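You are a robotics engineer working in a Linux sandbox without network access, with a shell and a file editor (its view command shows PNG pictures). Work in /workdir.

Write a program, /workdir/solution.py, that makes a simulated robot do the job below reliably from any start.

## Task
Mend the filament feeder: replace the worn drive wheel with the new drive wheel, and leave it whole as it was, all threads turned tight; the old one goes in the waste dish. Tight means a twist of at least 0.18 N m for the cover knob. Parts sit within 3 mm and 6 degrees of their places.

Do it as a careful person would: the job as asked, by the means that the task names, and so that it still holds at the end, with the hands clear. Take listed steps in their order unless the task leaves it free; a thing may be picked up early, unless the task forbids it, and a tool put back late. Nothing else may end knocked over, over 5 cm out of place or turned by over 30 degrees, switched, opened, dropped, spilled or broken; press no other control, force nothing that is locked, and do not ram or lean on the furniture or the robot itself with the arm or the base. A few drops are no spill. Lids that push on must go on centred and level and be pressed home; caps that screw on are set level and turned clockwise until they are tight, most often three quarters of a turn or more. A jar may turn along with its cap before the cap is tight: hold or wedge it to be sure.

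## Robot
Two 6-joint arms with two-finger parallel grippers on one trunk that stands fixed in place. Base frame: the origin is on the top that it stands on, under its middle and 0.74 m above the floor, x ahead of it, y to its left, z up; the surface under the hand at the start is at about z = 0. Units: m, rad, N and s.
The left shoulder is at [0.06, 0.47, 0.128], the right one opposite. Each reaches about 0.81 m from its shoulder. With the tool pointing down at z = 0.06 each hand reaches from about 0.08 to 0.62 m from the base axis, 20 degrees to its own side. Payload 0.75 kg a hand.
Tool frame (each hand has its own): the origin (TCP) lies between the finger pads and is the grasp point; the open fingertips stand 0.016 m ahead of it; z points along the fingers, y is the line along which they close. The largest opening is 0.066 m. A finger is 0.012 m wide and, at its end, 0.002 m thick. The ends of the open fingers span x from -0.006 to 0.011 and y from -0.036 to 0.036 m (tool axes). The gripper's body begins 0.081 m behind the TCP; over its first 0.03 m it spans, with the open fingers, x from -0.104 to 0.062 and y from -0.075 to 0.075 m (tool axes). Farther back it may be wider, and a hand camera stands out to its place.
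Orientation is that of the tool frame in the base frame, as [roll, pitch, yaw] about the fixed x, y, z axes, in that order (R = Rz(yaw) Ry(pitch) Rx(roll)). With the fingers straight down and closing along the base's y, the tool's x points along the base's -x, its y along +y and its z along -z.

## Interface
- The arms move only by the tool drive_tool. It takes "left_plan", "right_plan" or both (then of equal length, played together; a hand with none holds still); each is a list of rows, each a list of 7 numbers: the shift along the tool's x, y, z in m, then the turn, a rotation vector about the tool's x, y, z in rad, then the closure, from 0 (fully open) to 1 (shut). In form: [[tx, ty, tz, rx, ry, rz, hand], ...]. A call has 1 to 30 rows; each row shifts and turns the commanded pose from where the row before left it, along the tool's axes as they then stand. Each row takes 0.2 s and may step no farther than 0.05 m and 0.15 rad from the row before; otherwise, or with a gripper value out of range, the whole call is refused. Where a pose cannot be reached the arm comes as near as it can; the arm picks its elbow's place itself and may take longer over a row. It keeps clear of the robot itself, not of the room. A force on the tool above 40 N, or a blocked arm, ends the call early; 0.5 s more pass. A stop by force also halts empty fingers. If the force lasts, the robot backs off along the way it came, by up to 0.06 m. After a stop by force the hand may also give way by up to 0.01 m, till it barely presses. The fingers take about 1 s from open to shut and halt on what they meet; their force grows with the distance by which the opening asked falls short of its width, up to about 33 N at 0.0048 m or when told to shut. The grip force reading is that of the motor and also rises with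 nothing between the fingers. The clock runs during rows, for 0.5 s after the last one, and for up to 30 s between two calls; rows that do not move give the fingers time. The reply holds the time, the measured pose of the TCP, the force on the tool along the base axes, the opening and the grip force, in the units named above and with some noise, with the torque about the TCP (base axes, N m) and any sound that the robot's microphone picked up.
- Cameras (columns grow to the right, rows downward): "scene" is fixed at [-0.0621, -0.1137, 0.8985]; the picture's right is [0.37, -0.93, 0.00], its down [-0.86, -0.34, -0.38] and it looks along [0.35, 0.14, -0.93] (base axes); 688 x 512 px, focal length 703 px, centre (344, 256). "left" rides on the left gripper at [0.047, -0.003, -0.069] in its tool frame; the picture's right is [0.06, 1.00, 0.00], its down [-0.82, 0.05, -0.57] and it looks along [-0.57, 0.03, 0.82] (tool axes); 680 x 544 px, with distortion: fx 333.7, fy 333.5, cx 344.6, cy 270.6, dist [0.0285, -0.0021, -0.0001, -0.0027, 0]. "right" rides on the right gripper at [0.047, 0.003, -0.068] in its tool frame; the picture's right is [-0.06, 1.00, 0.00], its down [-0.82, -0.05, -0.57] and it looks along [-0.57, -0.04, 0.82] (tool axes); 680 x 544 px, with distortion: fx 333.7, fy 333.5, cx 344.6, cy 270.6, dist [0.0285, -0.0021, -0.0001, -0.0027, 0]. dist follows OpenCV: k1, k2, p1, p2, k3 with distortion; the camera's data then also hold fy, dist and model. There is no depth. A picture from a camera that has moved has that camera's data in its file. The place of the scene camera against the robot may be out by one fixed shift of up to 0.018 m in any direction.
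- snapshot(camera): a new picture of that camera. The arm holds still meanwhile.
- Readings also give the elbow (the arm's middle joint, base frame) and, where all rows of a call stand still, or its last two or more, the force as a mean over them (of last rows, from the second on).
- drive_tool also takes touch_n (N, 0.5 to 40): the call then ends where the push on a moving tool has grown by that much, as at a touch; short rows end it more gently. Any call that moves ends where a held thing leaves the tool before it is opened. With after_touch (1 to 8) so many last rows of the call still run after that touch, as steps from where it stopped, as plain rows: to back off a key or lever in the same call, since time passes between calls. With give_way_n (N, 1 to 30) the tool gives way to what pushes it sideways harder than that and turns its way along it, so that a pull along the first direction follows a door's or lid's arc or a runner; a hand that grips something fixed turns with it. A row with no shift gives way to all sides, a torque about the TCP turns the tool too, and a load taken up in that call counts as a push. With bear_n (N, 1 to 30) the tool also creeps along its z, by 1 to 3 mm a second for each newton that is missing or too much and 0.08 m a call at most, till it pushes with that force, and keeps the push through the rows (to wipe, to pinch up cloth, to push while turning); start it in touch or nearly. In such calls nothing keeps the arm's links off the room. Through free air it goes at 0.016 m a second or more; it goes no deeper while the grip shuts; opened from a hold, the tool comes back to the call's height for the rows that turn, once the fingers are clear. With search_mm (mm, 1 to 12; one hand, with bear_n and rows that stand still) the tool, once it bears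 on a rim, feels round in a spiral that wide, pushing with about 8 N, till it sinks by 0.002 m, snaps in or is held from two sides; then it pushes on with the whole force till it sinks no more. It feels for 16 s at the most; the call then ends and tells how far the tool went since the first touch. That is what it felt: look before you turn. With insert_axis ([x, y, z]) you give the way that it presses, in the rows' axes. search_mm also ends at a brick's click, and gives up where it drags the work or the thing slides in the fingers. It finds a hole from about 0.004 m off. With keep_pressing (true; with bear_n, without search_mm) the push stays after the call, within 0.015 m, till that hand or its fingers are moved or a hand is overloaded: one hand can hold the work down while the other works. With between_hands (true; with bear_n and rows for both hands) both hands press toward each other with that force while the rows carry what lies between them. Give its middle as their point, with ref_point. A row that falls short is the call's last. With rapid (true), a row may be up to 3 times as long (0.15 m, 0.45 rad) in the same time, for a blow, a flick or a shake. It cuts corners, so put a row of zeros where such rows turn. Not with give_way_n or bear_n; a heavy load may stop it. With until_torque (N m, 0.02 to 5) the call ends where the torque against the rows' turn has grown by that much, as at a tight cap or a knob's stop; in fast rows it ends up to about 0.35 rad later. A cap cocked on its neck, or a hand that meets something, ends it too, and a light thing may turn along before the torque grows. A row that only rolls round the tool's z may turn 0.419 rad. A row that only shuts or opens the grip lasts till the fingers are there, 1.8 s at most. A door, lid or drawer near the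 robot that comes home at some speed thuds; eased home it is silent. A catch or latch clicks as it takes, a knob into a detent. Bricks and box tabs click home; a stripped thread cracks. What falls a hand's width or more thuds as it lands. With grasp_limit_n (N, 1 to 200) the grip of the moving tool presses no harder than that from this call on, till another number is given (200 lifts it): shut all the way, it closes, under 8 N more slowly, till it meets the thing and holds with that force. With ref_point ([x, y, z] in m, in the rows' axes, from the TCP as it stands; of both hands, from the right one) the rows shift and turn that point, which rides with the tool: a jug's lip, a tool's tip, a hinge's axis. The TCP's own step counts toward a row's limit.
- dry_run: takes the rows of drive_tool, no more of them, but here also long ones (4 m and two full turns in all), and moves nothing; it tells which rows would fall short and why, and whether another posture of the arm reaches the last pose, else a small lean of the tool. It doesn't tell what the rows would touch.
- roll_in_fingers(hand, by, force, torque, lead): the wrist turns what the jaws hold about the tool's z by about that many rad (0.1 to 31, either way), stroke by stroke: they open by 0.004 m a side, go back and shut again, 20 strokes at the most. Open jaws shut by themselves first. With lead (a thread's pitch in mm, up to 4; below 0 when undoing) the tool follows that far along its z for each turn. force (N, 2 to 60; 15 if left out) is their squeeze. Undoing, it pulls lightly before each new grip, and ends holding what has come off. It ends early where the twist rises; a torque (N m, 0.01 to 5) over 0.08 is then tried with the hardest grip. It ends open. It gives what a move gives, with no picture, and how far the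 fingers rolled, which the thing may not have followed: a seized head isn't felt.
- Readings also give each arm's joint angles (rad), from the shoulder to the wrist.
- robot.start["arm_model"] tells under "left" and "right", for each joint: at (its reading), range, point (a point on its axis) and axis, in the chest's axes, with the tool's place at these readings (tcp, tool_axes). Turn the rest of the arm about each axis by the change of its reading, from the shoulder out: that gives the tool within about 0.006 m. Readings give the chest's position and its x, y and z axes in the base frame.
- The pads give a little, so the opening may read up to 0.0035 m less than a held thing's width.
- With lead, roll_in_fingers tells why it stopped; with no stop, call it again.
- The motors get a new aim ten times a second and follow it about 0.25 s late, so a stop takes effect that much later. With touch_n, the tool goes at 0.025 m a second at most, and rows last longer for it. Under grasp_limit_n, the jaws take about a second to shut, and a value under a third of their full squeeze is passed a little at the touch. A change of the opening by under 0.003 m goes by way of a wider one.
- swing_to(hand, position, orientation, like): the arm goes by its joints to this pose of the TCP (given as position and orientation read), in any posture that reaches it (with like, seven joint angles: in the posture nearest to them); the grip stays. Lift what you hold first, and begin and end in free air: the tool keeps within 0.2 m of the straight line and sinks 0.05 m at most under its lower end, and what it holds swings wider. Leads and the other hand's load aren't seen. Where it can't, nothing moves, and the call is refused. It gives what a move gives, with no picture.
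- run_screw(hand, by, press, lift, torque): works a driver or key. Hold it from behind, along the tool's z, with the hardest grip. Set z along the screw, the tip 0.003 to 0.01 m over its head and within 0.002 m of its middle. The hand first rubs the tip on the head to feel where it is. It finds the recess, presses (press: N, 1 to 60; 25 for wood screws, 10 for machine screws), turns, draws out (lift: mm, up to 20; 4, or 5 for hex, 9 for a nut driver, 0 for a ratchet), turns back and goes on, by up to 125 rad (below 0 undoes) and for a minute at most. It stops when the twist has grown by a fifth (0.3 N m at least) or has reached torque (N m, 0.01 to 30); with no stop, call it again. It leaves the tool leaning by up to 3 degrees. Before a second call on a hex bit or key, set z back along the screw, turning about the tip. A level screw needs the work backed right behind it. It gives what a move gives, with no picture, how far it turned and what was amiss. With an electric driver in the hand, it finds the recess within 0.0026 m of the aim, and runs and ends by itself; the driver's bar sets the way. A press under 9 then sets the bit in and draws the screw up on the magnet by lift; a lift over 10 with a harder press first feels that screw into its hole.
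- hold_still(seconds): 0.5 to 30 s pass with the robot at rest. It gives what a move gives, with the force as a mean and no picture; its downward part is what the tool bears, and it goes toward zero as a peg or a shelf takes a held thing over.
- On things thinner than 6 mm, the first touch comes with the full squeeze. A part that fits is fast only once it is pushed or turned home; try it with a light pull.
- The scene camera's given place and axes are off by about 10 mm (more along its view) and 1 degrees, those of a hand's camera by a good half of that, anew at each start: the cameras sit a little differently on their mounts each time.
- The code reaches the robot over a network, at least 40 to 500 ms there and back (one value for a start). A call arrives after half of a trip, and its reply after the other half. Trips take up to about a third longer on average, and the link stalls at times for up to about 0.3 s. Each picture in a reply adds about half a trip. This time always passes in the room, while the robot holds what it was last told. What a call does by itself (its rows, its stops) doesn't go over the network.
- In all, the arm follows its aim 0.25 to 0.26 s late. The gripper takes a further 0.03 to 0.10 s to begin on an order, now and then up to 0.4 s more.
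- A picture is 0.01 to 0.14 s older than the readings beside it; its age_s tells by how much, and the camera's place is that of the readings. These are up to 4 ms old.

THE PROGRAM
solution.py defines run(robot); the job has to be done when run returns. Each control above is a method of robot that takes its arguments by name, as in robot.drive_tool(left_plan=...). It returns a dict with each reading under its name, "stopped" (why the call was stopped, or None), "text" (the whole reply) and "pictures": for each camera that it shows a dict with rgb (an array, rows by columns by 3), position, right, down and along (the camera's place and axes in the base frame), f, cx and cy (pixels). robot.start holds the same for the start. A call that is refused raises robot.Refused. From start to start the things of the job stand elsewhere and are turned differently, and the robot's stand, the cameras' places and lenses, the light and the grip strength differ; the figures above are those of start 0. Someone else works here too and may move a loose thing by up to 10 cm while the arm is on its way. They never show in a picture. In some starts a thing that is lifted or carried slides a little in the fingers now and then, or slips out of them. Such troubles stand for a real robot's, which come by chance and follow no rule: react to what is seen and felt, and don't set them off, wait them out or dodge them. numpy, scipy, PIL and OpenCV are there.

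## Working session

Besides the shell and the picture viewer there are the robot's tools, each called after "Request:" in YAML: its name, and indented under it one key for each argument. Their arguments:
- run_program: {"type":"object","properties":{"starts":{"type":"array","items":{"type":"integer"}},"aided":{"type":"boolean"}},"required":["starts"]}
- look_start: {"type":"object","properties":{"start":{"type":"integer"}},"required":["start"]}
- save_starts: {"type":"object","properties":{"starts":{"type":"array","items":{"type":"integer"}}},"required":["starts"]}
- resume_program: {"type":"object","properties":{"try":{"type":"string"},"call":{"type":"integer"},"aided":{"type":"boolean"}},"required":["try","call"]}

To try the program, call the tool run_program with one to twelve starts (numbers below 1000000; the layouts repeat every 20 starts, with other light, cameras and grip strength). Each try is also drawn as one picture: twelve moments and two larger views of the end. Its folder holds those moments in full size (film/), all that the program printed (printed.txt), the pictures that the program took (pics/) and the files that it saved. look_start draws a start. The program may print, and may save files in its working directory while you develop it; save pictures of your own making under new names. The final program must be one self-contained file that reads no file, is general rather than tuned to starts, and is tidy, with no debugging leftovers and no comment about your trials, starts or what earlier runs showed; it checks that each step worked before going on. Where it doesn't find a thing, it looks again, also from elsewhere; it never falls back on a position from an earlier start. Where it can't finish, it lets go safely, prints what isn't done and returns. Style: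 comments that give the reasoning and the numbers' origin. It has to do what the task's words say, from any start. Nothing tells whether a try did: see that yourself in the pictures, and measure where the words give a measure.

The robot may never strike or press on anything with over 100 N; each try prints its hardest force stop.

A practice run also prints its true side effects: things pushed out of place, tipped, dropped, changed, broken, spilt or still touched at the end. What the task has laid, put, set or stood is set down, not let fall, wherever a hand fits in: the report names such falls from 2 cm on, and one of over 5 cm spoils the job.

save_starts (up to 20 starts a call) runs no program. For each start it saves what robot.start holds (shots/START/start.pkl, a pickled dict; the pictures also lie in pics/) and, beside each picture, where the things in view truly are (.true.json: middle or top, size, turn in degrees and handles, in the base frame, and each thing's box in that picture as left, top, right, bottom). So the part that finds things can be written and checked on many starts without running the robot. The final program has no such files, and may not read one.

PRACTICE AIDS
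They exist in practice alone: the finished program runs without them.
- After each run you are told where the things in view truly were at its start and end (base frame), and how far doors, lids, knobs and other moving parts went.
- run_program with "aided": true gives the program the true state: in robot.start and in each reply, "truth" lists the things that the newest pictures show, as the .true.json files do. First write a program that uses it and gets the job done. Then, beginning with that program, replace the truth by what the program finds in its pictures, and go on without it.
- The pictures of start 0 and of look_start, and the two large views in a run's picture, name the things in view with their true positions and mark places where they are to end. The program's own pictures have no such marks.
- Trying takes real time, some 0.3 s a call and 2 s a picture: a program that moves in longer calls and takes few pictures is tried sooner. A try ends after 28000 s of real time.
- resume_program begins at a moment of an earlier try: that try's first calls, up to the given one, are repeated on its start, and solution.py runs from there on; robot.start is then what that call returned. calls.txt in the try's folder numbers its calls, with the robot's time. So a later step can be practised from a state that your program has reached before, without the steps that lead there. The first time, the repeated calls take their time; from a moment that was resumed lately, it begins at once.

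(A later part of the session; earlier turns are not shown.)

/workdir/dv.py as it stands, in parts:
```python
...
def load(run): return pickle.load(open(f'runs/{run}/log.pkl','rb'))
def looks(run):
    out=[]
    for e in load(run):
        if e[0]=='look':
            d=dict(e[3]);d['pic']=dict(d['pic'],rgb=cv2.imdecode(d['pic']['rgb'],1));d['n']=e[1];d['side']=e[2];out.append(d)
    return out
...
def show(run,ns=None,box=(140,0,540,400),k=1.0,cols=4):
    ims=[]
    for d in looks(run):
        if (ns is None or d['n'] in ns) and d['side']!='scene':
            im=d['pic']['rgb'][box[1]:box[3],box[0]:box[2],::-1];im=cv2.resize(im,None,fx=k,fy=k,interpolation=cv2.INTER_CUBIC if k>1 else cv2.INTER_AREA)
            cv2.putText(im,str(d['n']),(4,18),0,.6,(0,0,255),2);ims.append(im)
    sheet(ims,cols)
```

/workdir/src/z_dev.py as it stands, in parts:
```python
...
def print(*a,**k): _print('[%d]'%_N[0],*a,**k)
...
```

View /workdir/my/a.png

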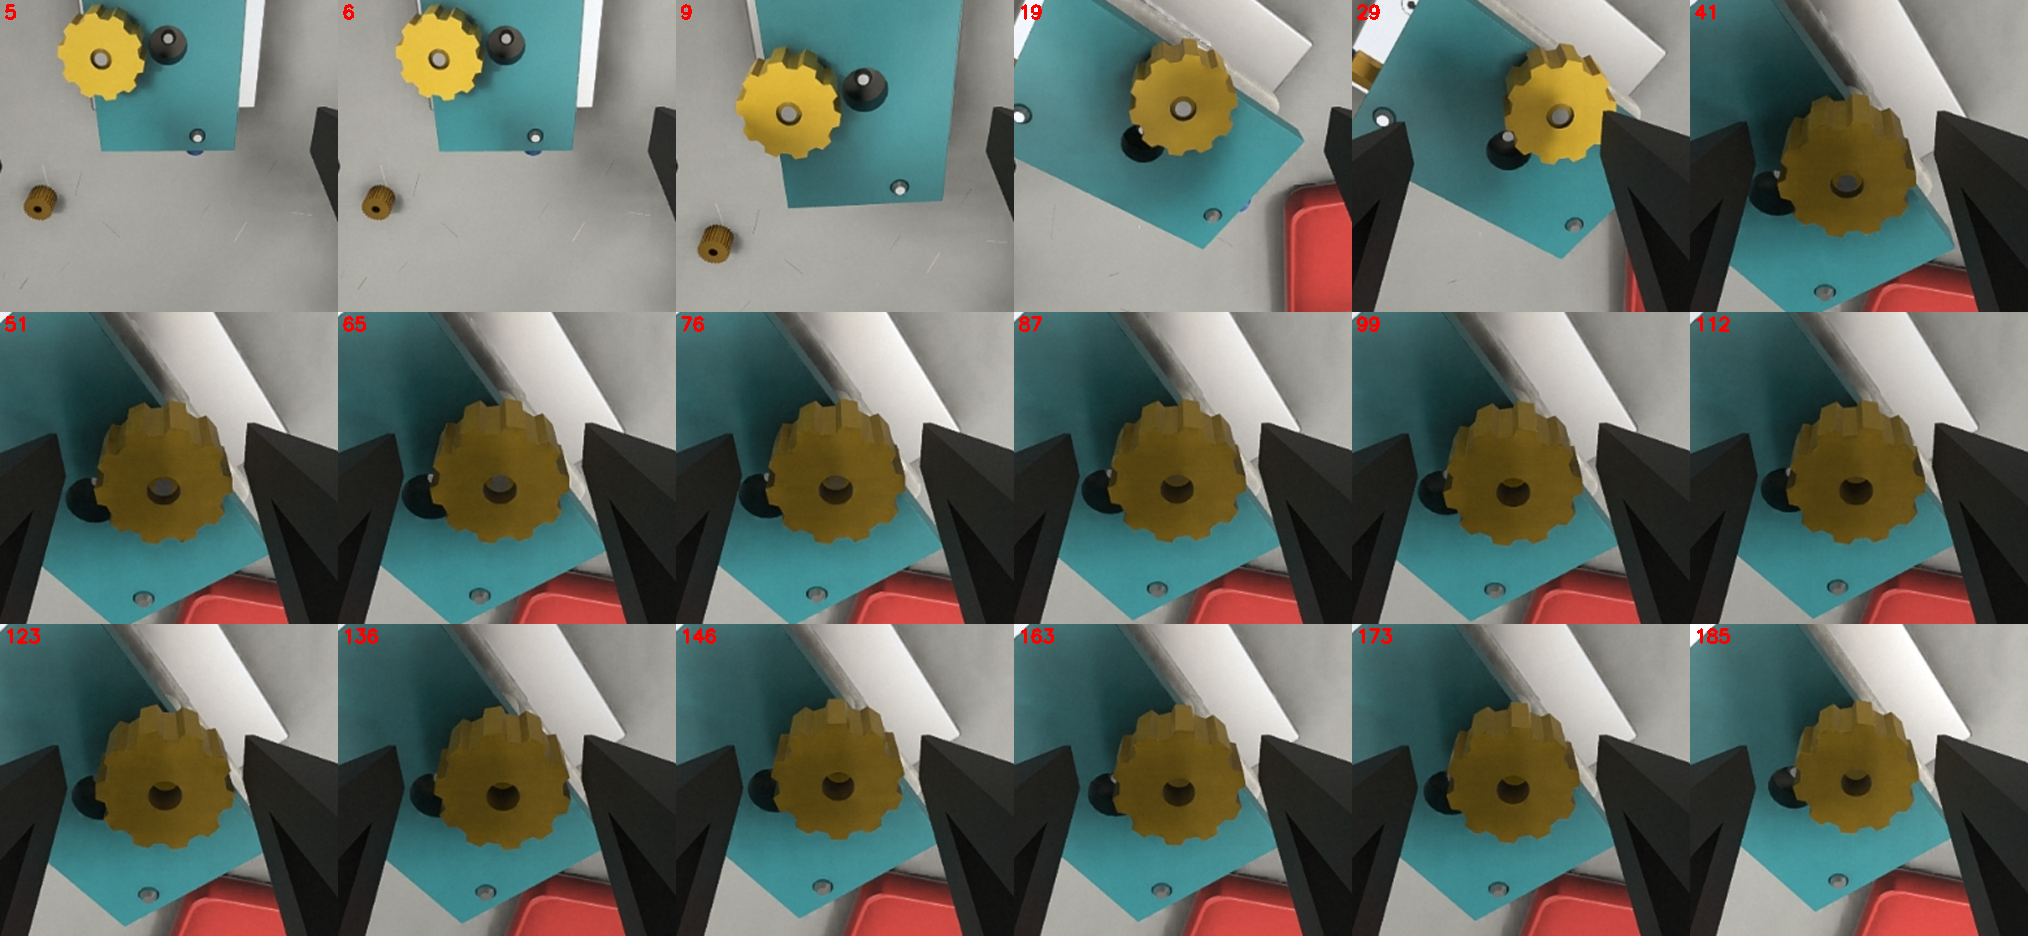

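```bash
cd /workdir; ls; ls runs; cat src/a_base.py
```

```text
an1.py
an2.py
an3.py
an4.py
an5.py
an6.py
an7.py
dv.py
fing.py
kin.py
lib0.py
my
pics
plot.py
runs
shots
solution.py
src
start0
vis.py
002_start0
003_start0
003_start1
004_start0
004_start1
005_start19
005_start6
006_start2
006_start4
006_start5
007_start2
008_start1
009_start1
import cv2
import numpy as np
from scipy.spatial.transform import Rotation

inv, norm = np.linalg.inv, np.linalg.norm


class Trouble(Exception):
    """A step could not be done."""


# ------------------------------------------------------------------ frames

def frame(rotation=None, position=(0, 0, 0)):
    T = np.eye(4)
    T[:3, 3] = position
    if rotation is not None:
        T[:3, :3] = rotation
    return T


def shift(x=0.0, y=0.0, z=0.0):
    return frame(None, (x, y, z))


def turn(rotvec):
    return Rotation.from_rotvec(rotvec).as_matrix()


def rotvec(R):
    return Rotation.from_matrix(R).as_rotvec()


def yaw_turn(angle):
    return turn([0, 0, angle])


def twist(x):
    return frame(turn(x[3:]), x[:3])


def apply(T, points):
    return np.asarray(points, float) @ T[:3, :3].T + T[:3, 3]


def wrap(angle):
    return (angle + np.pi) % (2 * np.pi) - np.pi


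def hanging(position, heading):
    """Tool pose with the fingers straight down and the camera looking toward `heading`."""
    return frame(yaw_turn(heading) @ np.diag([-1.0, 1.0, -1.0]), position)


def heading_of(T):
    return np.arctan2(-T[1, 0], -T[0, 0])


# ------------------------------------------------------------------ pictures and edge fitting

class View:
    """One picture with its lens model; `pose` is the camera's pose as reported."""

    def __init__(self, picture):
        self.rgb = picture["rgb"]
        self.img = cv2.GaussianBlur(self.rgb.astype(np.float32), (0, 0), 0.8)
        self.focal = np.array([picture["f"], picture.get("fy", picture["f"])], float)
        self.centre = np.array([picture["cx"], picture["cy"]], float)
        self.dist = np.array(picture.get("dist", np.zeros(5)), float)
        axes = np.array([picture["right"], picture["down"], picture["along"]], float).T
        self.pose = frame(Rotation.from_matrix(axes).as_matrix(), picture["position"])

    def pixel(self, P):
        """Pixels of points given in the camera's frame."""
        x, y = P[..., 0] / P[..., 2], P[..., 1] / P[..., 2]
        k1, k2, p1, p2, k3 = self.dist
        r = np.minimum(x * x + y * y, 4)
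        g = 1 + r * (k1 + r * (k2 + r * k3))
        bent = [x * g + 2 * p1 * x * y + p2 * (r + 2 * x * x),
                y * g + p1 * (r + 2 * y * y) + 2 * p2 * x * y]
        return np.stack(bent, -1) * self.focal + self.centre

    def ray(self, pixels):
        """Directions, in the camera's frame and at depth 1, through these pixels."""
        K = np.array([[self.focal[0], 0, self.centre[0]], [0, self.focal[1], self.centre[1]], [0, 0, 1]])
        flat = cv2.undistortPoints(np.asarray(pixels, float).reshape(-1, 1, 2), K, self.dist)
        return np.c_[flat.reshape(-1, 2), np.ones(len(flat))]

    def on_level(self, pixels, camera, z):
        """Where these pixels' rays meet the height z, for a camera at the pose `camera`."""
        rays = self.ray(pixels) @ camera[:3, :3].T
        return camera[:3, 3] + rays * ((z - camera[2, 3]) / rays[:, 2])[:, None]


def sample(img, pixels):
    return cv2.remap(img, pixels[..., 0].astype(np.float32), pixels[..., 1].astype(np.float32),
                     cv2.INTER_CUBIC, borderMode=cv2.BORDER_REPLICATE)


def line(a, b, step=0.0015):
    """Points along a straight edge, with their tangents."""
    a, b = np.array(a, float), np.array(b, float)
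    n = max(3, int(norm(b - a) / step))
    return a + ((np.arange(n) + 0.5) / n)[:, None] * (b - a), np.tile((b - a) / norm(b - a), (n, 1))


def circle(centre, radius, n=24):
    """Points round a level circle, with their tangents."""
    a = (np.arange(n) + 0.5) / n * 2 * np.pi
    return centre + radius * np.c_[np.cos(a), np.sin(a), 0 * a], np.c_[-np.sin(a), np.cos(a), 0 * a]


def join(edges):
    return np.vstack([e[0] for e in edges]), np.vstack([e[1] for e in edges])


def box_outline(low, high, eye):
    """The edges of a box that form its outline as seen from `eye`."""
    edges = []
    for a in range(3):
        b, c = (a + 1) % 3, (a + 2) % 3
        for end_b, sees_b in ((low, eye[b] < low[b]), (high, eye[b] > high[b])):
            for end_c, sees_c in ((low, eye[c] < low[c]), (high, eye[c] > high[c])):
                if sees_b != sees_c:
                    p, q = np.array(low), np.array(high)
                    p[b] = q[b] = end_b[b]
                    p[c] = q[c] = end_c[c]
                    edges.append(line(p, q))
    return join(edges)


def edge_pixels(view, T, points, tangents):
    """Pixels of edge points, with the edge's direction and normal in the picture."""
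    P = apply(T, points)
    at = view.pixel(P)
    along = view.pixel(P + 1e-4 * tangents @ T[:3, :3].T) - at
    along /= norm(along, axis=1)[:, None] + 1e-12
    return at, along, np.c_[along[:, 1], -along[:, 0]]


def seek_edges(view, img, T, points, tangents, reach):
    """For each model point, the strongest nearby step in `img` across the edge."""
    at, along, across = edge_pixels(view, T, points, tangents)
    steps = np.arange(-reach - 1, reach + 1.01, 0.5)
    probes = at[:, None] + steps[None, :, None] * across[:, None]
    profile = sum(sample(img, probes + k * along[:, None]) for k in (-1.5, 0, 1.5)) / 3
    slope = norm(np.atleast_3d(profile[:, 2:] - profile[:, :-2]), axis=2)
    before, here, after, steps = slope[:, :-2], slope[:, 1:-1], slope[:, 2:], steps[2:-2]
    peaks = here * ((here >= before) & (here > after))
    best = np.arange(len(at)), (peaks * np.exp(-0.5 * (steps / reach) ** 2)).argmax(1)
    vertex = 0.5 * (before[best] - after[best]) / (before[best] - 2 * here[best] + after[best] - 1e-9)
    offset = steps[best[1]] + 0.5 * np.clip(vertex, -1, 1)
    inside = np.all((at > 3) & (at < np.array(img.shape[1::-1]) - 4), axis=1)
    return at + offset[:, None] * across, across, peaks[best] * inside


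def fit_edges(view, T, model, reaches, img=None, least=6.0, spread=(0.02, 0.3)):
    """Refine T, a thing's pose in the camera's frame, till its edges lie on the picture's.

    model(eye) gives the edges seen from `eye`; `spread` is the shift and the turn by which the
    first guess may be off. Returns the pose and the share of the edges found within a pixel.
    """
    img = view.img if img is None else img
    guess, x = T, np.zeros(6)
    prior = 1 / np.r_[np.ones(3) * spread[0], np.ones(3) * spread[1]] ** 2
    for reach in reaches:
        points, tangents = model(inv(T)[:3, 3])
        found, across, strength = seek_edges(view, img, T, points, tangents, reach)
        seen = strength > least

        def misfit(x):
            return ((view.pixel(apply(guess @ twist(x), points)) - found) * across).sum(1)

        for k in range(4):
            r = misfit(x)
            J = np.array([(misfit(x + 1e-6 * e) - r) / 1e-6 for e in np.eye(6)]).T
            weight = seen / (1 + (r / max(0.5, reach / (3 + k))) ** 2) ** 2
            x = x - np.linalg.solve(J.T @ (J * weight[:, None]) + np.diag(prior),
                                    J.T @ (weight * r) + prior * x)
        T = guess @ twist(x)
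    return T, np.mean(seen & (np.abs(misfit(x)) < 1))
```

```bash
cd /workdir; cat src/b_arm.py; cat src/c_try.py; cat src/z_dev.py; cat dv.py
```

```text
# ------------------------------------------------------------------ the hands

OPENING = 0.066             # widest opening
TIP = 0.016                 # the fingertips stand this far ahead of the TCP
PAD = 0.005                 # the middle of the pads lies this far toward the camera from the roll axis
JOINTS = [0, 1, 3, 4, 5, 6]  # the third of the seven joint readings is a dummy
# By how much (rad) each joint trails its command through friction; measured with small steps.
DEAD_BAND = np.array([0.0025, 0.019, 0.006, 0.002, 0.003, 0.0025])
# Steps (rad) below which a joint is left alone: it would not make them cleanly.
LEAST_STEP = np.array([0.0005, 0.003, 0.001, 0.001, 0.001, 0.003])


def finger_edges():
    """Outline of the open fingers' ends in the tool's frame, measured in hand pictures."""
    edges = []
    for side in (-1, 1):
        near, far = np.array([0.01035, side * 0.033, TIP]), np.array([0.0002, side * 0.033, TIP])
        back = near + [0, side * 0.00125, 0]
        outer, inner = np.array([0.244, side * 0.2885, -1]), np.array([-0.177, 0, -1])
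        for a, b, step in ((back + 0.013 * outer, back + 0.002 * outer, 0.0007),
                           (0.85 * near + 0.15 * far, 0.15 * near + 0.85 * far, 0.0006),
                           (far + 0.003 * inner, far + 0.022 * inner, 0.0012)):
            edges.append(line(a, b, step) if side < 0 else line(b, a, step))
    return join(edges)


class Arm:
    """One arm. Its poses are true ones: the readings, corrected by what the camera has shown."""

    def __init__(self, robot, side):
        self.robot, self.side = robot, side
        model = robot.start["arm_model"][side]
        chest = np.array(robot.start["chest position"])
        self.home = np.array(model["at"])[JOINTS]
        self.pivots = np.array(model["point"])[JOINTS] + chest
        self.axes = np.array(model["axis"])[JOINTS]
        self.axes /= norm(self.axes, axis=1)[:, None]
        self.home_tool = frame(Rotation.from_matrix(np.array(model["tool_axes"]).T).as_matrix(),
                               model["tcp"] + chest)
        self.shoulder = self.pivots[1]
        self.slack = np.zeros(6)      # command minus reading, joint by joint
        self.error = np.zeros(6)      # true minus read pose, in axes that swing with the arm
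        self.closure = 0.0
        self.note(robot.start)
        self.stated_mount = inv(self.reading) @ View(robot.start["pictures"][side]).pose
        self.mount = self.stated_mount

    # ---- kinematics

    def forward(self, q):
        """Tool pose and Jacobian at these joint angles."""
        T, axes, pivots = np.eye(4), [], []
        for axis, pivot, angle in zip(self.axes, self.pivots, q - self.home):
            axes.append(T[:3, :3] @ axis)
            pivots.append(apply(T, pivot))
            R = turn(axis * angle)
            T = T @ frame(R, pivot - R @ pivot)
        T = T @ self.home_tool
        return T, np.c_[np.cross(axes, T[:3, 3] - np.array(pivots)), axes].T

    @staticmethod
    def gap(T, goal):
        return np.r_[goal[:3, 3] - T[:3, 3], rotvec(goal[:3, :3] @ T[:3, :3].T)]

    def inverse(self, goal, q):
        for _ in range(30):
            T, J = self.forward(q)
            gap = self.gap(T, goal)
            if norm(gap) < 1e-6:
                return q
            step = np.linalg.solve(J.T @ J + 1e-6 * np.eye(6), J.T @ gap)
            q = q + step * min(1, 0.3 / norm(step))
        raise Trouble(f"a place is beyond the {self.side} arm's reach")

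    def bearing(self, point):
        return np.arctan2(point[1] - self.shoulder[1], point[0] - self.shoulder[0])

    def span(self, point):
        return norm(np.asarray(point)[:2] - self.shoulder[:2])

    def corrected(self, T, sign):
        swing = yaw_turn(self.bearing(T[:3, 3]))
        return frame(turn(sign * swing @ self.error[3:]) @ T[:3, :3], T[:3, 3] + sign * swing @ self.error[:3])

    @property
    def pose(self):
        return self.corrected(self.reading, 1)

    def truly_at(self, T):
        """Learn the readings' error from a true pose that a picture has shown."""
        swing = yaw_turn(self.bearing(self.reading[:3, 3]))
        self.error = (self.gap(self.reading, T).reshape(2, 3) @ swing).ravel()

    # ---- talking to the robot

    def note(self, reply):
        self.reply = reply
        R = Rotation.from_euler("xyz", reply[self.side + "_orientation"]).as_matrix()
        self.reading = frame(R, reply[self.side + "_position"])
        self.q = self.inverse(self.reading, np.array(reply[self.side + "_joint angles"])[JOINTS])
        self.width = reply[self.side + "_gripper_width"]

    def send(self, commands, rest=1, **options):
        """Command these joint angles in turn; rows are steps from the last commanded pose."""
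        before, rows = self.q, []
        last = self.forward(self.q + self.slack)[0]
        for command in commands:
            T = self.forward(command)[0]
            step = inv(last) @ T
            x = np.r_[step[:3, 3], rotvec(step[:3, :3])]
            n = int(max(norm(x[:3]) / 0.045, norm(x[3:]) / 0.14)) + 1
            rows += [[*map(float, x / n), self.closure]] * n
            last = T
        rows += [[0.0] * 6 + [self.closure]] * rest
        for first in range(0, len(rows), 30):
            self.note(self.robot.drive_tool(**{self.side + "_plan": rows[first:first + 30]}, **options))
            if self.reply["stopped"]:
                print(f"{self.side} arm stopped: {self.reply['stopped']}")
                self.slack = np.zeros(6)
                return False
        self.slack = commands[-1] - self.q
        self.moved = self.q - before
        return True

    def move(self, goal, step=0.025, **options):
        """Go straight to a true pose, each joint being led by its dead band."""
        start, goal = self.reading, self.corrected(goal, -1)
        gap = self.gap(start, goal)
        n = int(max(norm(gap[:3]) / step, norm(gap[3:]) / 0.11)) + 1
        q, commands = self.q, []
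        for share in np.arange(1, n + 1) / n:
            T = frame(turn(share * gap[3:]) @ start[:3, :3], start[:3, 3] + share * gap[:3])
            change = self.inverse(T, q) - q if n > 1 else self.clean_step(self.inverse(T, q) - q)
            lead = np.sign(change) * (np.abs(change) * n > LEAST_STEP)
            q = q + change
            commands.append(q + lead * DEAD_BAND)
        done = self.send(commands, **options)
        sliding = (lead != 0) & (lead * self.moved > 2 * LEAST_STEP)
        self.slack = np.where(sliding, lead * DEAD_BAND, np.clip(self.slack, -DEAD_BAND, DEAD_BAND))
        return done

    def clean_step(self, change):
        """Let the other joints make up for steps too small to take, favouring the sideways place."""
        weighted = self.forward(self.q)[1] / np.array([0.3, 0.3, 1, 6, 6, 6])[:, None]
        wanted, free = weighted @ change, np.ones(6, bool)
        while np.any(small := free & (np.abs(change) < LEAST_STEP)):
            free &= ~small
            change = np.zeros(6)
            if free.any():
                change[free] = np.linalg.lstsq(weighted[:, free], wanted, rcond=None)[0]
        return change

    def settle(self, goal, within=0.0005, tries=8):
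        """Move, and correct by the readings till the tool stands within `within` of the goal."""
        for _ in range(tries):
            gap = self.gap(self.pose, goal)
            if norm(gap[:2]) < within and abs(gap[2]) < 2 * within and norm(gap[3:]) < 18 * within:
                return True
            self.move(goal)
        return False

    def grip(self, opening, force=200):
        """Set the fingers to this opening; 0 shuts them on whatever they meet."""
        self.closure = float(np.clip(1 - opening / OPENING, 0, 1))
        before, command = self.q, self.q + self.slack
        self.note(self.robot.drive_tool(**{self.side + "_plan": [[0.0] * 6 + [self.closure]] * 3},
                                        grasp_limit_n=force))
        self.slack = command - self.q
        return self.width

    def roll(self, angle, pace=0.4, **options):
        """Turn the wrist alone; a positive angle is clockwise seen from above."""
        n = int(abs(angle) / pace) + 1
        command = self.q + self.slack
        rows = [[0.0] * 5 + [float(angle / n), self.closure]] * n + [[0.0] * 6 + [self.closure]]
        self.note(self.robot.drive_tool(**{self.side + "_plan": rows}, **options))
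        self.slack = command - self.q
        self.slack[5] = 0
        return not self.reply["stopped"]

    def look(self):
        return View(self.robot.snapshot(camera=self.side)["pictures"][self.side])

    @property
    def camera(self):
        return self.pose @ self.mount

    def find_mount(self, view):
        """The camera sits some millimetres off its stated place: measure it on the open fingers."""
        points, tangents = finger_edges()
        shade = np.log(view.img.mean(2) + 8)
        T = inv(self.stated_mount)
        across = edge_pixels(view, T, points, tangents)[2]
        side, depth = np.arange(-0.018, 0.0181, 0.001), np.arange(-0.022, 0.0221, 0.002)
        offsets = np.stack(np.meshgrid(side, side, depth), -1).reshape(-1, 3)
        best = []
        for chunk in np.array_split(offsets, 4):
            at = view.pixel(apply(T, points)[None] + chunk[:, None])
            best.append(np.clip(sample(shade, at + 4 * across) - sample(shade, at - 4 * across), -0.6, 0.6).mean(1))
        T = frame(None, offsets[np.concatenate(best).argmax()]) @ T
        T, share = fit_edges(view, T, lambda eye: (points, tangents), (6, 4, 2), least=5, spread=(0.02, 0.002))
        if share > 0.85:
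            self.mount = inv(T)
        return share > 0.85

COVER_LOW, COVER_HIGH = (-0.040, -0.027, 0.078), (0.040, 0.025, 0.086)
def tealness(img):
    r, g, b = img[..., 0], img[..., 1], img[..., 2]
    return (np.minimum(g, 1.15 * b) - r) / (g + 15)
def fit_cover(v,T):
    t=tealness(v.img);m=(t>.25).astype(np.uint8)
    n,lab,st,cen=cv2.connectedComponentsWithStats(m);k=1+st[1:,4].argmax()
    hull=cv2.convexHull(cv2.findNonZero((lab==k).astype(np.uint8)));M=cv2.moments(hull);c=np.array([M['m10'],M['m01']])/M['m00']
    C=np.array([[x,y,z] for x in(-.04,.04) for y in(-.027,.025) for z in(.078,.086)])
    for i in range(3):
        M2=cv2.moments(cv2.convexHull(v.pixel(apply(T,C)).astype(np.float32)));c2=np.array([M2['m10'],M2['m01']])/M2['m00']
        o=apply(T,C.mean(0));T=frame(None,(v.ray(c)[0]-v.ray(c2)[0])*o[2])@T
    sil=lambda e:box_outline(COVER_LOW,COVER_HIGH,e)
    T,_=fit_edges(v,T,sil,(20,12,8,4),img=np.clip(t,0,.4).astype(np.float32),least=.03)
    return fit_edges(v,T,sil,(3,2,2))
def run(robot):
    np.set_printoptions(precision=4, suppress=True, linewidth=160)
    truth={o['name']:o for o in robot.start['truth']}
    f=truth['filament feeder'];F=frame(yaw_turn(np.radians(f['yaw'])),[*f['centre'][:2],0])
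    arms=sorted((Arm(robot,s) for s in('left','right')),key=lambda a:a.span(F[:3,3]))
    a,b=arms
    b.move(hanging([0.33,np.sign(b.shoulder[1])*.45,.25],0))
    hd=np.radians(f['yaw']); hd=hd if abs(wrap(hd-a.bearing(F[:3,3])))<np.pi/2 else hd-np.pi
    at=lambda x,y,z,d=0:hanging(apply(F,(x,y,z)),hd+d)
    def see():
        v=a.look();T,sh=fit_cover(v,inv(a.camera)@F);old=a.error.copy();a.truly_at(F@inv(T)@inv(a.mount));print('share',sh,'error',a.error[:3]*1000,np.degrees(a.error[3:]))
    a.move(at(0,0,.17));a.settle(at(0,0,.17),.002)
    print('mount',a.find_mount(a.look()),a.gap(a.stated_mount,a.mount))
    see();a.settle(at(0,-.01,.14),.001);see()
    h0=-np.pi/2-hd
    a.move(at(0,-.0205,.135,h0));a.settle(at(0,-.0205,.125,h0));see()
    a.grip(.04)
    for i in range(26):
        z=.1045+min(i*.0005,.012)
        ok=a.settle(at(0,-.0205,z,h0),.0007)
        if i%2==0:a.look()
        p0=a.pose[:3,3];w=a.grip(0,20);p1=a.pose[:3,3]
        a.roll(-np.pi);p2=a.pose[:3,3];r=a.reply
        print(i,ok,w,a.width,(p1-p0)*1000,(p2-p0)*1000,r[a.side+'_torque'],[k for k in r if 'sound' in k and r[k]],r['stopped'],r['text'].split('chest axes')[1].split('\n')[1:])
        a.grip(.038);a.roll(np.pi)
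    a.look()


import pickle as _pk
_run=run
class _Spy:
    def __init__(s,r): s.r=r;s.start=r.start;s.Refused=r.Refused;s.n=0
    def __getattr__(s,k):
        def f(**kw):
            s.n+=1;out=getattr(s.r,k)(**kw);_LOG.append(('call',s.n,k,kw,{a:b for a,b in out.items() if a not in('pictures','truth')}));_N[0]=s.n
            return out
        return f
_LOG=[];_N=[0];_VIEWS=[]
_look=Arm.look
def _l(self):
    pic=self.robot.snapshot(camera=self.side)['pictures'][self.side]
    _LOG.append(('look',_N[0],self.side,dict(pic=dict(pic,rgb=cv2.imencode('.png',pic['rgb'])[1]),pose=self.pose,mount=self.mount,reading=self.reading,width=self.width)))
    return View(pic)
Arm.look=_l
_print=print
def print(*a,**k): _print('[%d]'%_N[0],*a,**k)
def run(robot):
    try: _run(_Spy(robot))
    finally: _pk.dump(_LOG,open('log.pkl','wb'))
import pickle,cv2,numpy as np,sys,glob
np.set_printoptions(precision=4, suppress=True, linewidth=170)
def load(run): return pickle.load(open(f'runs/{run}/log.pkl','rb'))
def looks(run):
    out=[]
    for e in load(run):
        if e[0]=='look':
            d=dict(e[3]);d['pic']=dict(d['pic'],rgb=cv2.imdecode(d['pic']['rgb'],1));d['n']=e[1];d['side']=e[2];out.append(d)
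    return out
def sheet(ims,cols,name='my/a.png'):
    ims=list(ims)
    while len(ims)%cols: ims.append(np.zeros_like(ims[0]))
    cv2.imwrite(name,np.vstack([np.hstack(ims[i:i+cols]) for i in range(0,len(ims),cols)]))
def show(run,ns=None,box=(140,0,540,400),k=1.0,cols=4):
    ims=[]
    for d in looks(run):
        if (ns is None or d['n'] in ns) and d['side']!='scene':
            im=d['pic']['rgb'][box[1]:box[3],box[0]:box[2],::-1];im=cv2.resize(im,None,fx=k,fy=k,interpolation=cv2.INTER_CUBIC if k>1 else cv2.INTER_AREA)
            cv2.putText(im,str(d['n']),(4,18),0,.6,(0,0,255),2);ims.append(im)
    sheet(ims,cols)
```

```bash
cd /workdir; cat runs/009_start1/calls.txt | sed -n 85,125p | cut -c1-160; cat runs/009_start1/printed.txt | cut -c1-220; ls runs/009_start1 runs/009_start1/film; cat shots/1/pics/*scene*.true.json
```

```text
85 146.2 s drive_tool
86 147.3 s drive_tool
87 147.6 s snapshot
88 149.6 s drive_tool
89 152.2 s drive_tool
90 153.7 s drive_tool
91 156.2 s drive_tool
92 157.3 s drive_tool
93 158.5 s drive_tool
94 160.4 s drive_tool
95 162.9 s drive_tool
96 164.9 s drive_tool
97 167.4 s drive_tool
98 168.6 s drive_tool
99 168.8 s snapshot
100 170.8 s drive_tool
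101 173.4 s drive_tool
102 174.9 s drive_tool
103 177.4 s drive_tool
104 178.6 s drive_tool
105 180.5 s drive_tool
106 183.0 s drive_tool
107 185.5 s drive_tool
108 188.0 s drive_tool
109 189.1 s drive_tool
110 190.3 s drive_tool
111 191.4 s drive_tool
112 191.6 s snapshot
113 193.7 s drive_tool
114 196.2 s drive_tool
115 198.6 s drive_tool
116 201.1 s drive_tool
117 202.2 s drive_tool
118 204.0 s drive_tool
119 206.5 s drive_tool
120 208.0 s drive_tool
121 210.6 s drive_tool
122 211.7 s drive_tool
123 211.9 s snapshot
124 213.8 s drive_tool
125 216.3 s drive_tool
[5] mount True [-0.0001  0.0016  0.0028  0.0005 -0.0002 -0.0012]
[6] share 0.9130434782608695 error [ 4.2042  2.6366 -1.0046] [-1.2748 -1.4891  1.6834]
[9] share 0.907608695652174 error [ 3.8544  3.0351 -1.1253] [-1.2693 -1.7469  1.5835]
[19] share 0.8695652173913043 error [ 1.8676  1.5575 -0.8123] [-0.9828 -0.3488  1.5381]
[31] 0 False 0.0 0.0 [-0.2009 -0.0003 -1.7   ] [-0.7033  0.1987 -1.4   ] [-0.09, 0.08, 0.0] [] None []
[37] 1 True 0.0262 0.0253 [-0.1011  0.3996  0.1   ] [ 0.7058 -1.6979  0.    ] [0.03, 0.12, -0.04] [] None []
[43] 2 True 0.0253 0.0253 [ 0.6028 -0.099   0.3   ] [ 1.4093 -1.9967  0.5   ] [-0.35, 0.28, -0.04] [] None []
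[47] 3 True 0.0253 0.0253 [ 1.7077 -0.1972 -0.1   ] [ 1.9099 -0.9965  0.3   ] [0.12, 0.12, -0.05] [] None []
[53] 4 True 0.0253 0.0253 [ 2.0089 -0.0968  0.1   ] [ 2.1114 -1.3959  0.2   ] [0.01, 0.08, -0.04] [] None []
[58] 5 True 0.0253 0.0253 [ 1.7088 -0.8968 -0.2   ] [1.607  0.0025 0.2   ] [0.5, -0.01, -0.06] [] None []
[67] 6 True 0.0253 0.0253 [ 2.0092 -0.2967  0.7   ] [2.0087 0.0031 1.1   ] [-0.03, 0.2, -0.06] [] None []
[72] 7 True 0.0253 0.0253 [ 1.9091 -0.4968 -0.2   ] [ 1.809  -0.6968  0.    ] [0.26, 0.03, -0.04] [] None []
[78] 8 True 0.0253 0.0253 [ 1.4066 -0.2977  1.    ] [ 1.4069 -0.4975  1.2   ] [0.37, 0.14, -0.05] [] None []
[83] 9 True 0.0256 0.0256 [ 1.71   -1.5964  0.    ] [1.0036 0.5013 1.    ] [0.19, -0.03, -0.08] [] None []
[89] 10 True 0.0253 0.0253 [1.8073 0.3026 0.    ] [ 1.8096 -1.0966  0.6   ] [-0.33, 0.11, -0.06] [] None []
[95] 11 True 0.0253 0.0253 [ 1.4079 -1.0972 -1.1   ] [ 1.3066 -0.5976 -0.6   ] [0.02, 0.16, -0.04] [] None []
[101] 12 True 0.0253 0.0253 [1.4058 0.2021 0.4   ] [ 1.7085 -0.697   0.6   ] [-0.09, 0.04, -0.05] [] None []
[106] 13 True 0.0256 0.0256 [ 2.3128 -1.6955  0.1   ] [0.9018 1.3007 1.4   ] [0.07, -0.09, 0.0] [] None []
[114] 14 True 0.0256 0.0256 [2.0085 0.103  0.7   ] [2.2092 0.2033 1.2   ] [0.24, -0.09, -0.02] [] None []
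[119] 15 True 0.0256 0.0256 [ 2.0108 -1.2962  0.1   ] [ 1.407  -0.5975  0.7   ] [0.31, -0.21, -0.01] [] None []
[125] 16 True 0.0262 0.0262 [ 1.708  -0.3971  0.4   ] [1.6052 1.1019 3.4   ] [-0.27, -0.01, 0.02] [] None []
[131] 17 True 0.0259 0.0259 [ 2.3111 -0.696   0.4   ] [1.9063 1.2023 3.7   ] [-0.05, 0.05, -0.03] [] None []
[138] 18 True 0.0259 0.0259 [2.2092 0.2033 0.    ] [2.2088 0.5031 0.2   ] [0.26, -0.02, -0.03] [] None []
[142] 19 True 0.0259 0.0259 [ 2.3111 -0.696  -0.1   ] [ 2.0089 -0.0968 -0.1   ] [-0.01, -0.02, -0.01] [] None []
[148] 20 True 0.0256 0.0256 [ 1.5083 -1.097   0.7   ] [1.2046 0.4016 2.    ] [0.15, -0.06, 0.01] [] None []
[155] 21 True 0.0256 0.0253 [ 1.9096 -0.7966 -1.7   ] [ 1.9075  0.5027 -1.1   ] [-0.19, 0.06, -0.01] [] None []
[165] 22 True 0.0253 0.0253 [ 2.1099 -0.4965 -0.6   ] [ 2.3113 -0.796  -0.5   ] [0.23, -0.06, 0.02] [] None []
[169] 23 True 0.0253 0.0253 [ 2.4112 -0.496  -0.1   ] [ 2.3105 -0.2963  0.2   ] [0.28, -0.05, -0.02] [] None []
[175] 24 True 0.0253 0.0253 [ 2.1101 -0.5964  1.    ] [ 1.9086 -0.1969  1.8   ] [0.16, -0.14, -0.01] [] None []
[182] 25 True 0.0253 0.0253 [1.9073 0.6026 2.    ] [ 2.0098 -0.6965  2.1   ] [0.18, -0.17, -0.04] [] None []
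runs/009_start1:
calls.txt
film
film.png
log.pkl
pics
printed.txt
solution.py

runs/009_start1/film:
00_0s.png
01_20s.png
02_43s.png
03_63s.png
04_82s.png
05_108s.png
06_131s.png
07_165s.png
08_196s.png
09_232s.png
10_287s.png
11_322s.png
{"time_s": 0.0, "things": [{"name": "filament feeder", "centre": [0.211, -0.014, 0.05], "size": [0.11, 0.09, 0.099], "yaw": 120.0, "tilt": 0, "foot_top_z": [0.0, 0.099], "box": [281, 231, 364, 322]}, {"name": "new drive wheel", "centre": [0.227, 0.134, 0.008], "size": [0.018, 0.018, 0.015], "yaw": 85.0, "tilt": 0, "foot_top_z": [0.0, 0.015], "box": [229, 329, 244, 344]}, {"name": "feeder cover", "centre": [0.212, -0.013, 0.082], "size": [0.08, 0.052, 0.008], "yaw": 120.0, "tilt": 0, "foot_top_z": [0.078, 0.086], "box": [292, 226, 348, 292]}, {"name": "cover knob", "centre": [0.228, -0.004, 0.092], "size": [0.027, 0.027, 0.013], "yaw": 120.0, "tilt": 0, "foot_top_z": [0.086, 0.099], "box": [296, 240, 317, 262]}, {"name": "worn drive wheel", "centre": [0.211, -0.014, 0.068], "size": [0.018, 0.018, 0.015], "yaw": 120.0, "tilt": 0, "foot_top_z": [0.06, 0.075], "box": [317, 255, 326, 262]}, {"name": "waste", "top": [0.269, -0.185, 0.004], "size": [0.114, 0.094], "yaw": 72.0}, {"name": "waste dish", "centre": [0.269, -0.185, 0.011], "size": [0.12, 0.1, 0.022], "yaw": 72.0, "tilt": 0, "foot_top_z": [0.0, 0.022], "box": [334, 139, 428, 221]}, {"name": "spares dish", "centre": [0.325, 0.2, 0.007], "size": [0.12, 0.1, 0.013], "yaw": 67.0, "tilt": 0, "foot_top_z": [0.0, 0.013], "box": [108, 274, 205, 362]}]}
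```

View /workdir/start0/pics/000_scene.png

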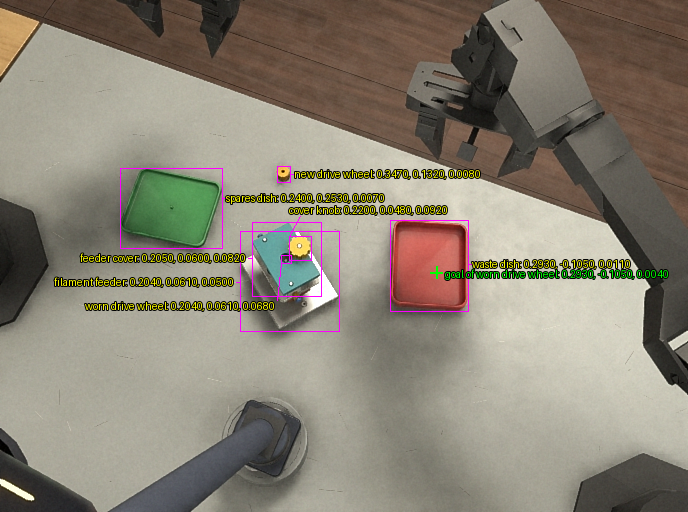

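```bash
cd /workdir; cat > t1.py <<'E'
from dv import *
L=load('009_start1')
for e in L:
    if e[0]=='call' and 15<=e[1]<=48:
        r=e[4];side='right' if 'right_plan' in e[3] else 'left'
        rows=np.array(e[3].get(side+'_plan',[[0]*7]))
        print(e[1],e[2],side,len(rows),rows[:,:6].sum(0)*1000,rows[-1,6],'->',r[side+'_position'],r[side+'_orientation'],r[side+'_gripper_width'],r[side+'_grasp_force'],r[side+'_force'],r['stopped'])
print(L[40][4]['text'])
print(L[40][4].keys())
E
python3 t1.py
```

```text
15 drive_tool right 5 [  -0.4409    2.8597   10.5249   13.5205   -3.3917 -408.2935] 0.0 -> [0.2271, -0.0068, 0.1365] [-3.134, 0.026, 1.136] 0.0659 0.1 [-0.4, -2.2, 1.4] None
16 drive_tool right 5 [  -0.4173    3.6731   10.3088   13.5814   -3.364  -407.2969] 0.0 -> [0.226, -0.0064, 0.1366] [-3.134, 0.026, 1.138] 0.0659 0.1 [0.1, -2.5, 1.0] None
17 drive_tool right 5 [  -0.5004    4.832    10.3892   13.683    -3.3141 -405.2995] 0.0 -> [0.2254, -0.0063, 0.1365] [-3.138, 0.026, 1.141] 0.0659 0.1 [-0.7, -3.8, 1.3] None
18 drive_tool right 5 [  -0.4417    5.402    10.2886   17.7626   -2.4269 -402.3   ] 0.0 -> [0.2253, -0.0063, 0.1364] [-3.138, 0.026, 1.143] 0.0659 0.1 [-0.8, -3.1, 0.9] NoneTraceback (most recent call last):
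  File "/workdir/t1.py", line 7, in <module>
    print(e[1],e[2],side,len(rows),rows[:,:6].sum(0)*1000,rows[-1,6],'->',r[side+'_position'],r[side+'_orientation'],r[side+'_gripper_width'],r[side+'_grasp_force'],r[side+'_force'],r['stopped'])
                                                                          ~^^^^^^^^^^^^^^^^^^
KeyError: 'left_position'
```

```bash
cd /workdir; python3 -c "
from dv import *
show('009_start1',[19,29,41,51,64,111,112,185],k=1.0)
print([d['n'] for d in looks('009_start1')])
"
```

```text
[5, 6, 9, 19, 29, 41, 51, 65, 76, 87, 99, 112, 123, 136, 146, 163, 173, 185]
```

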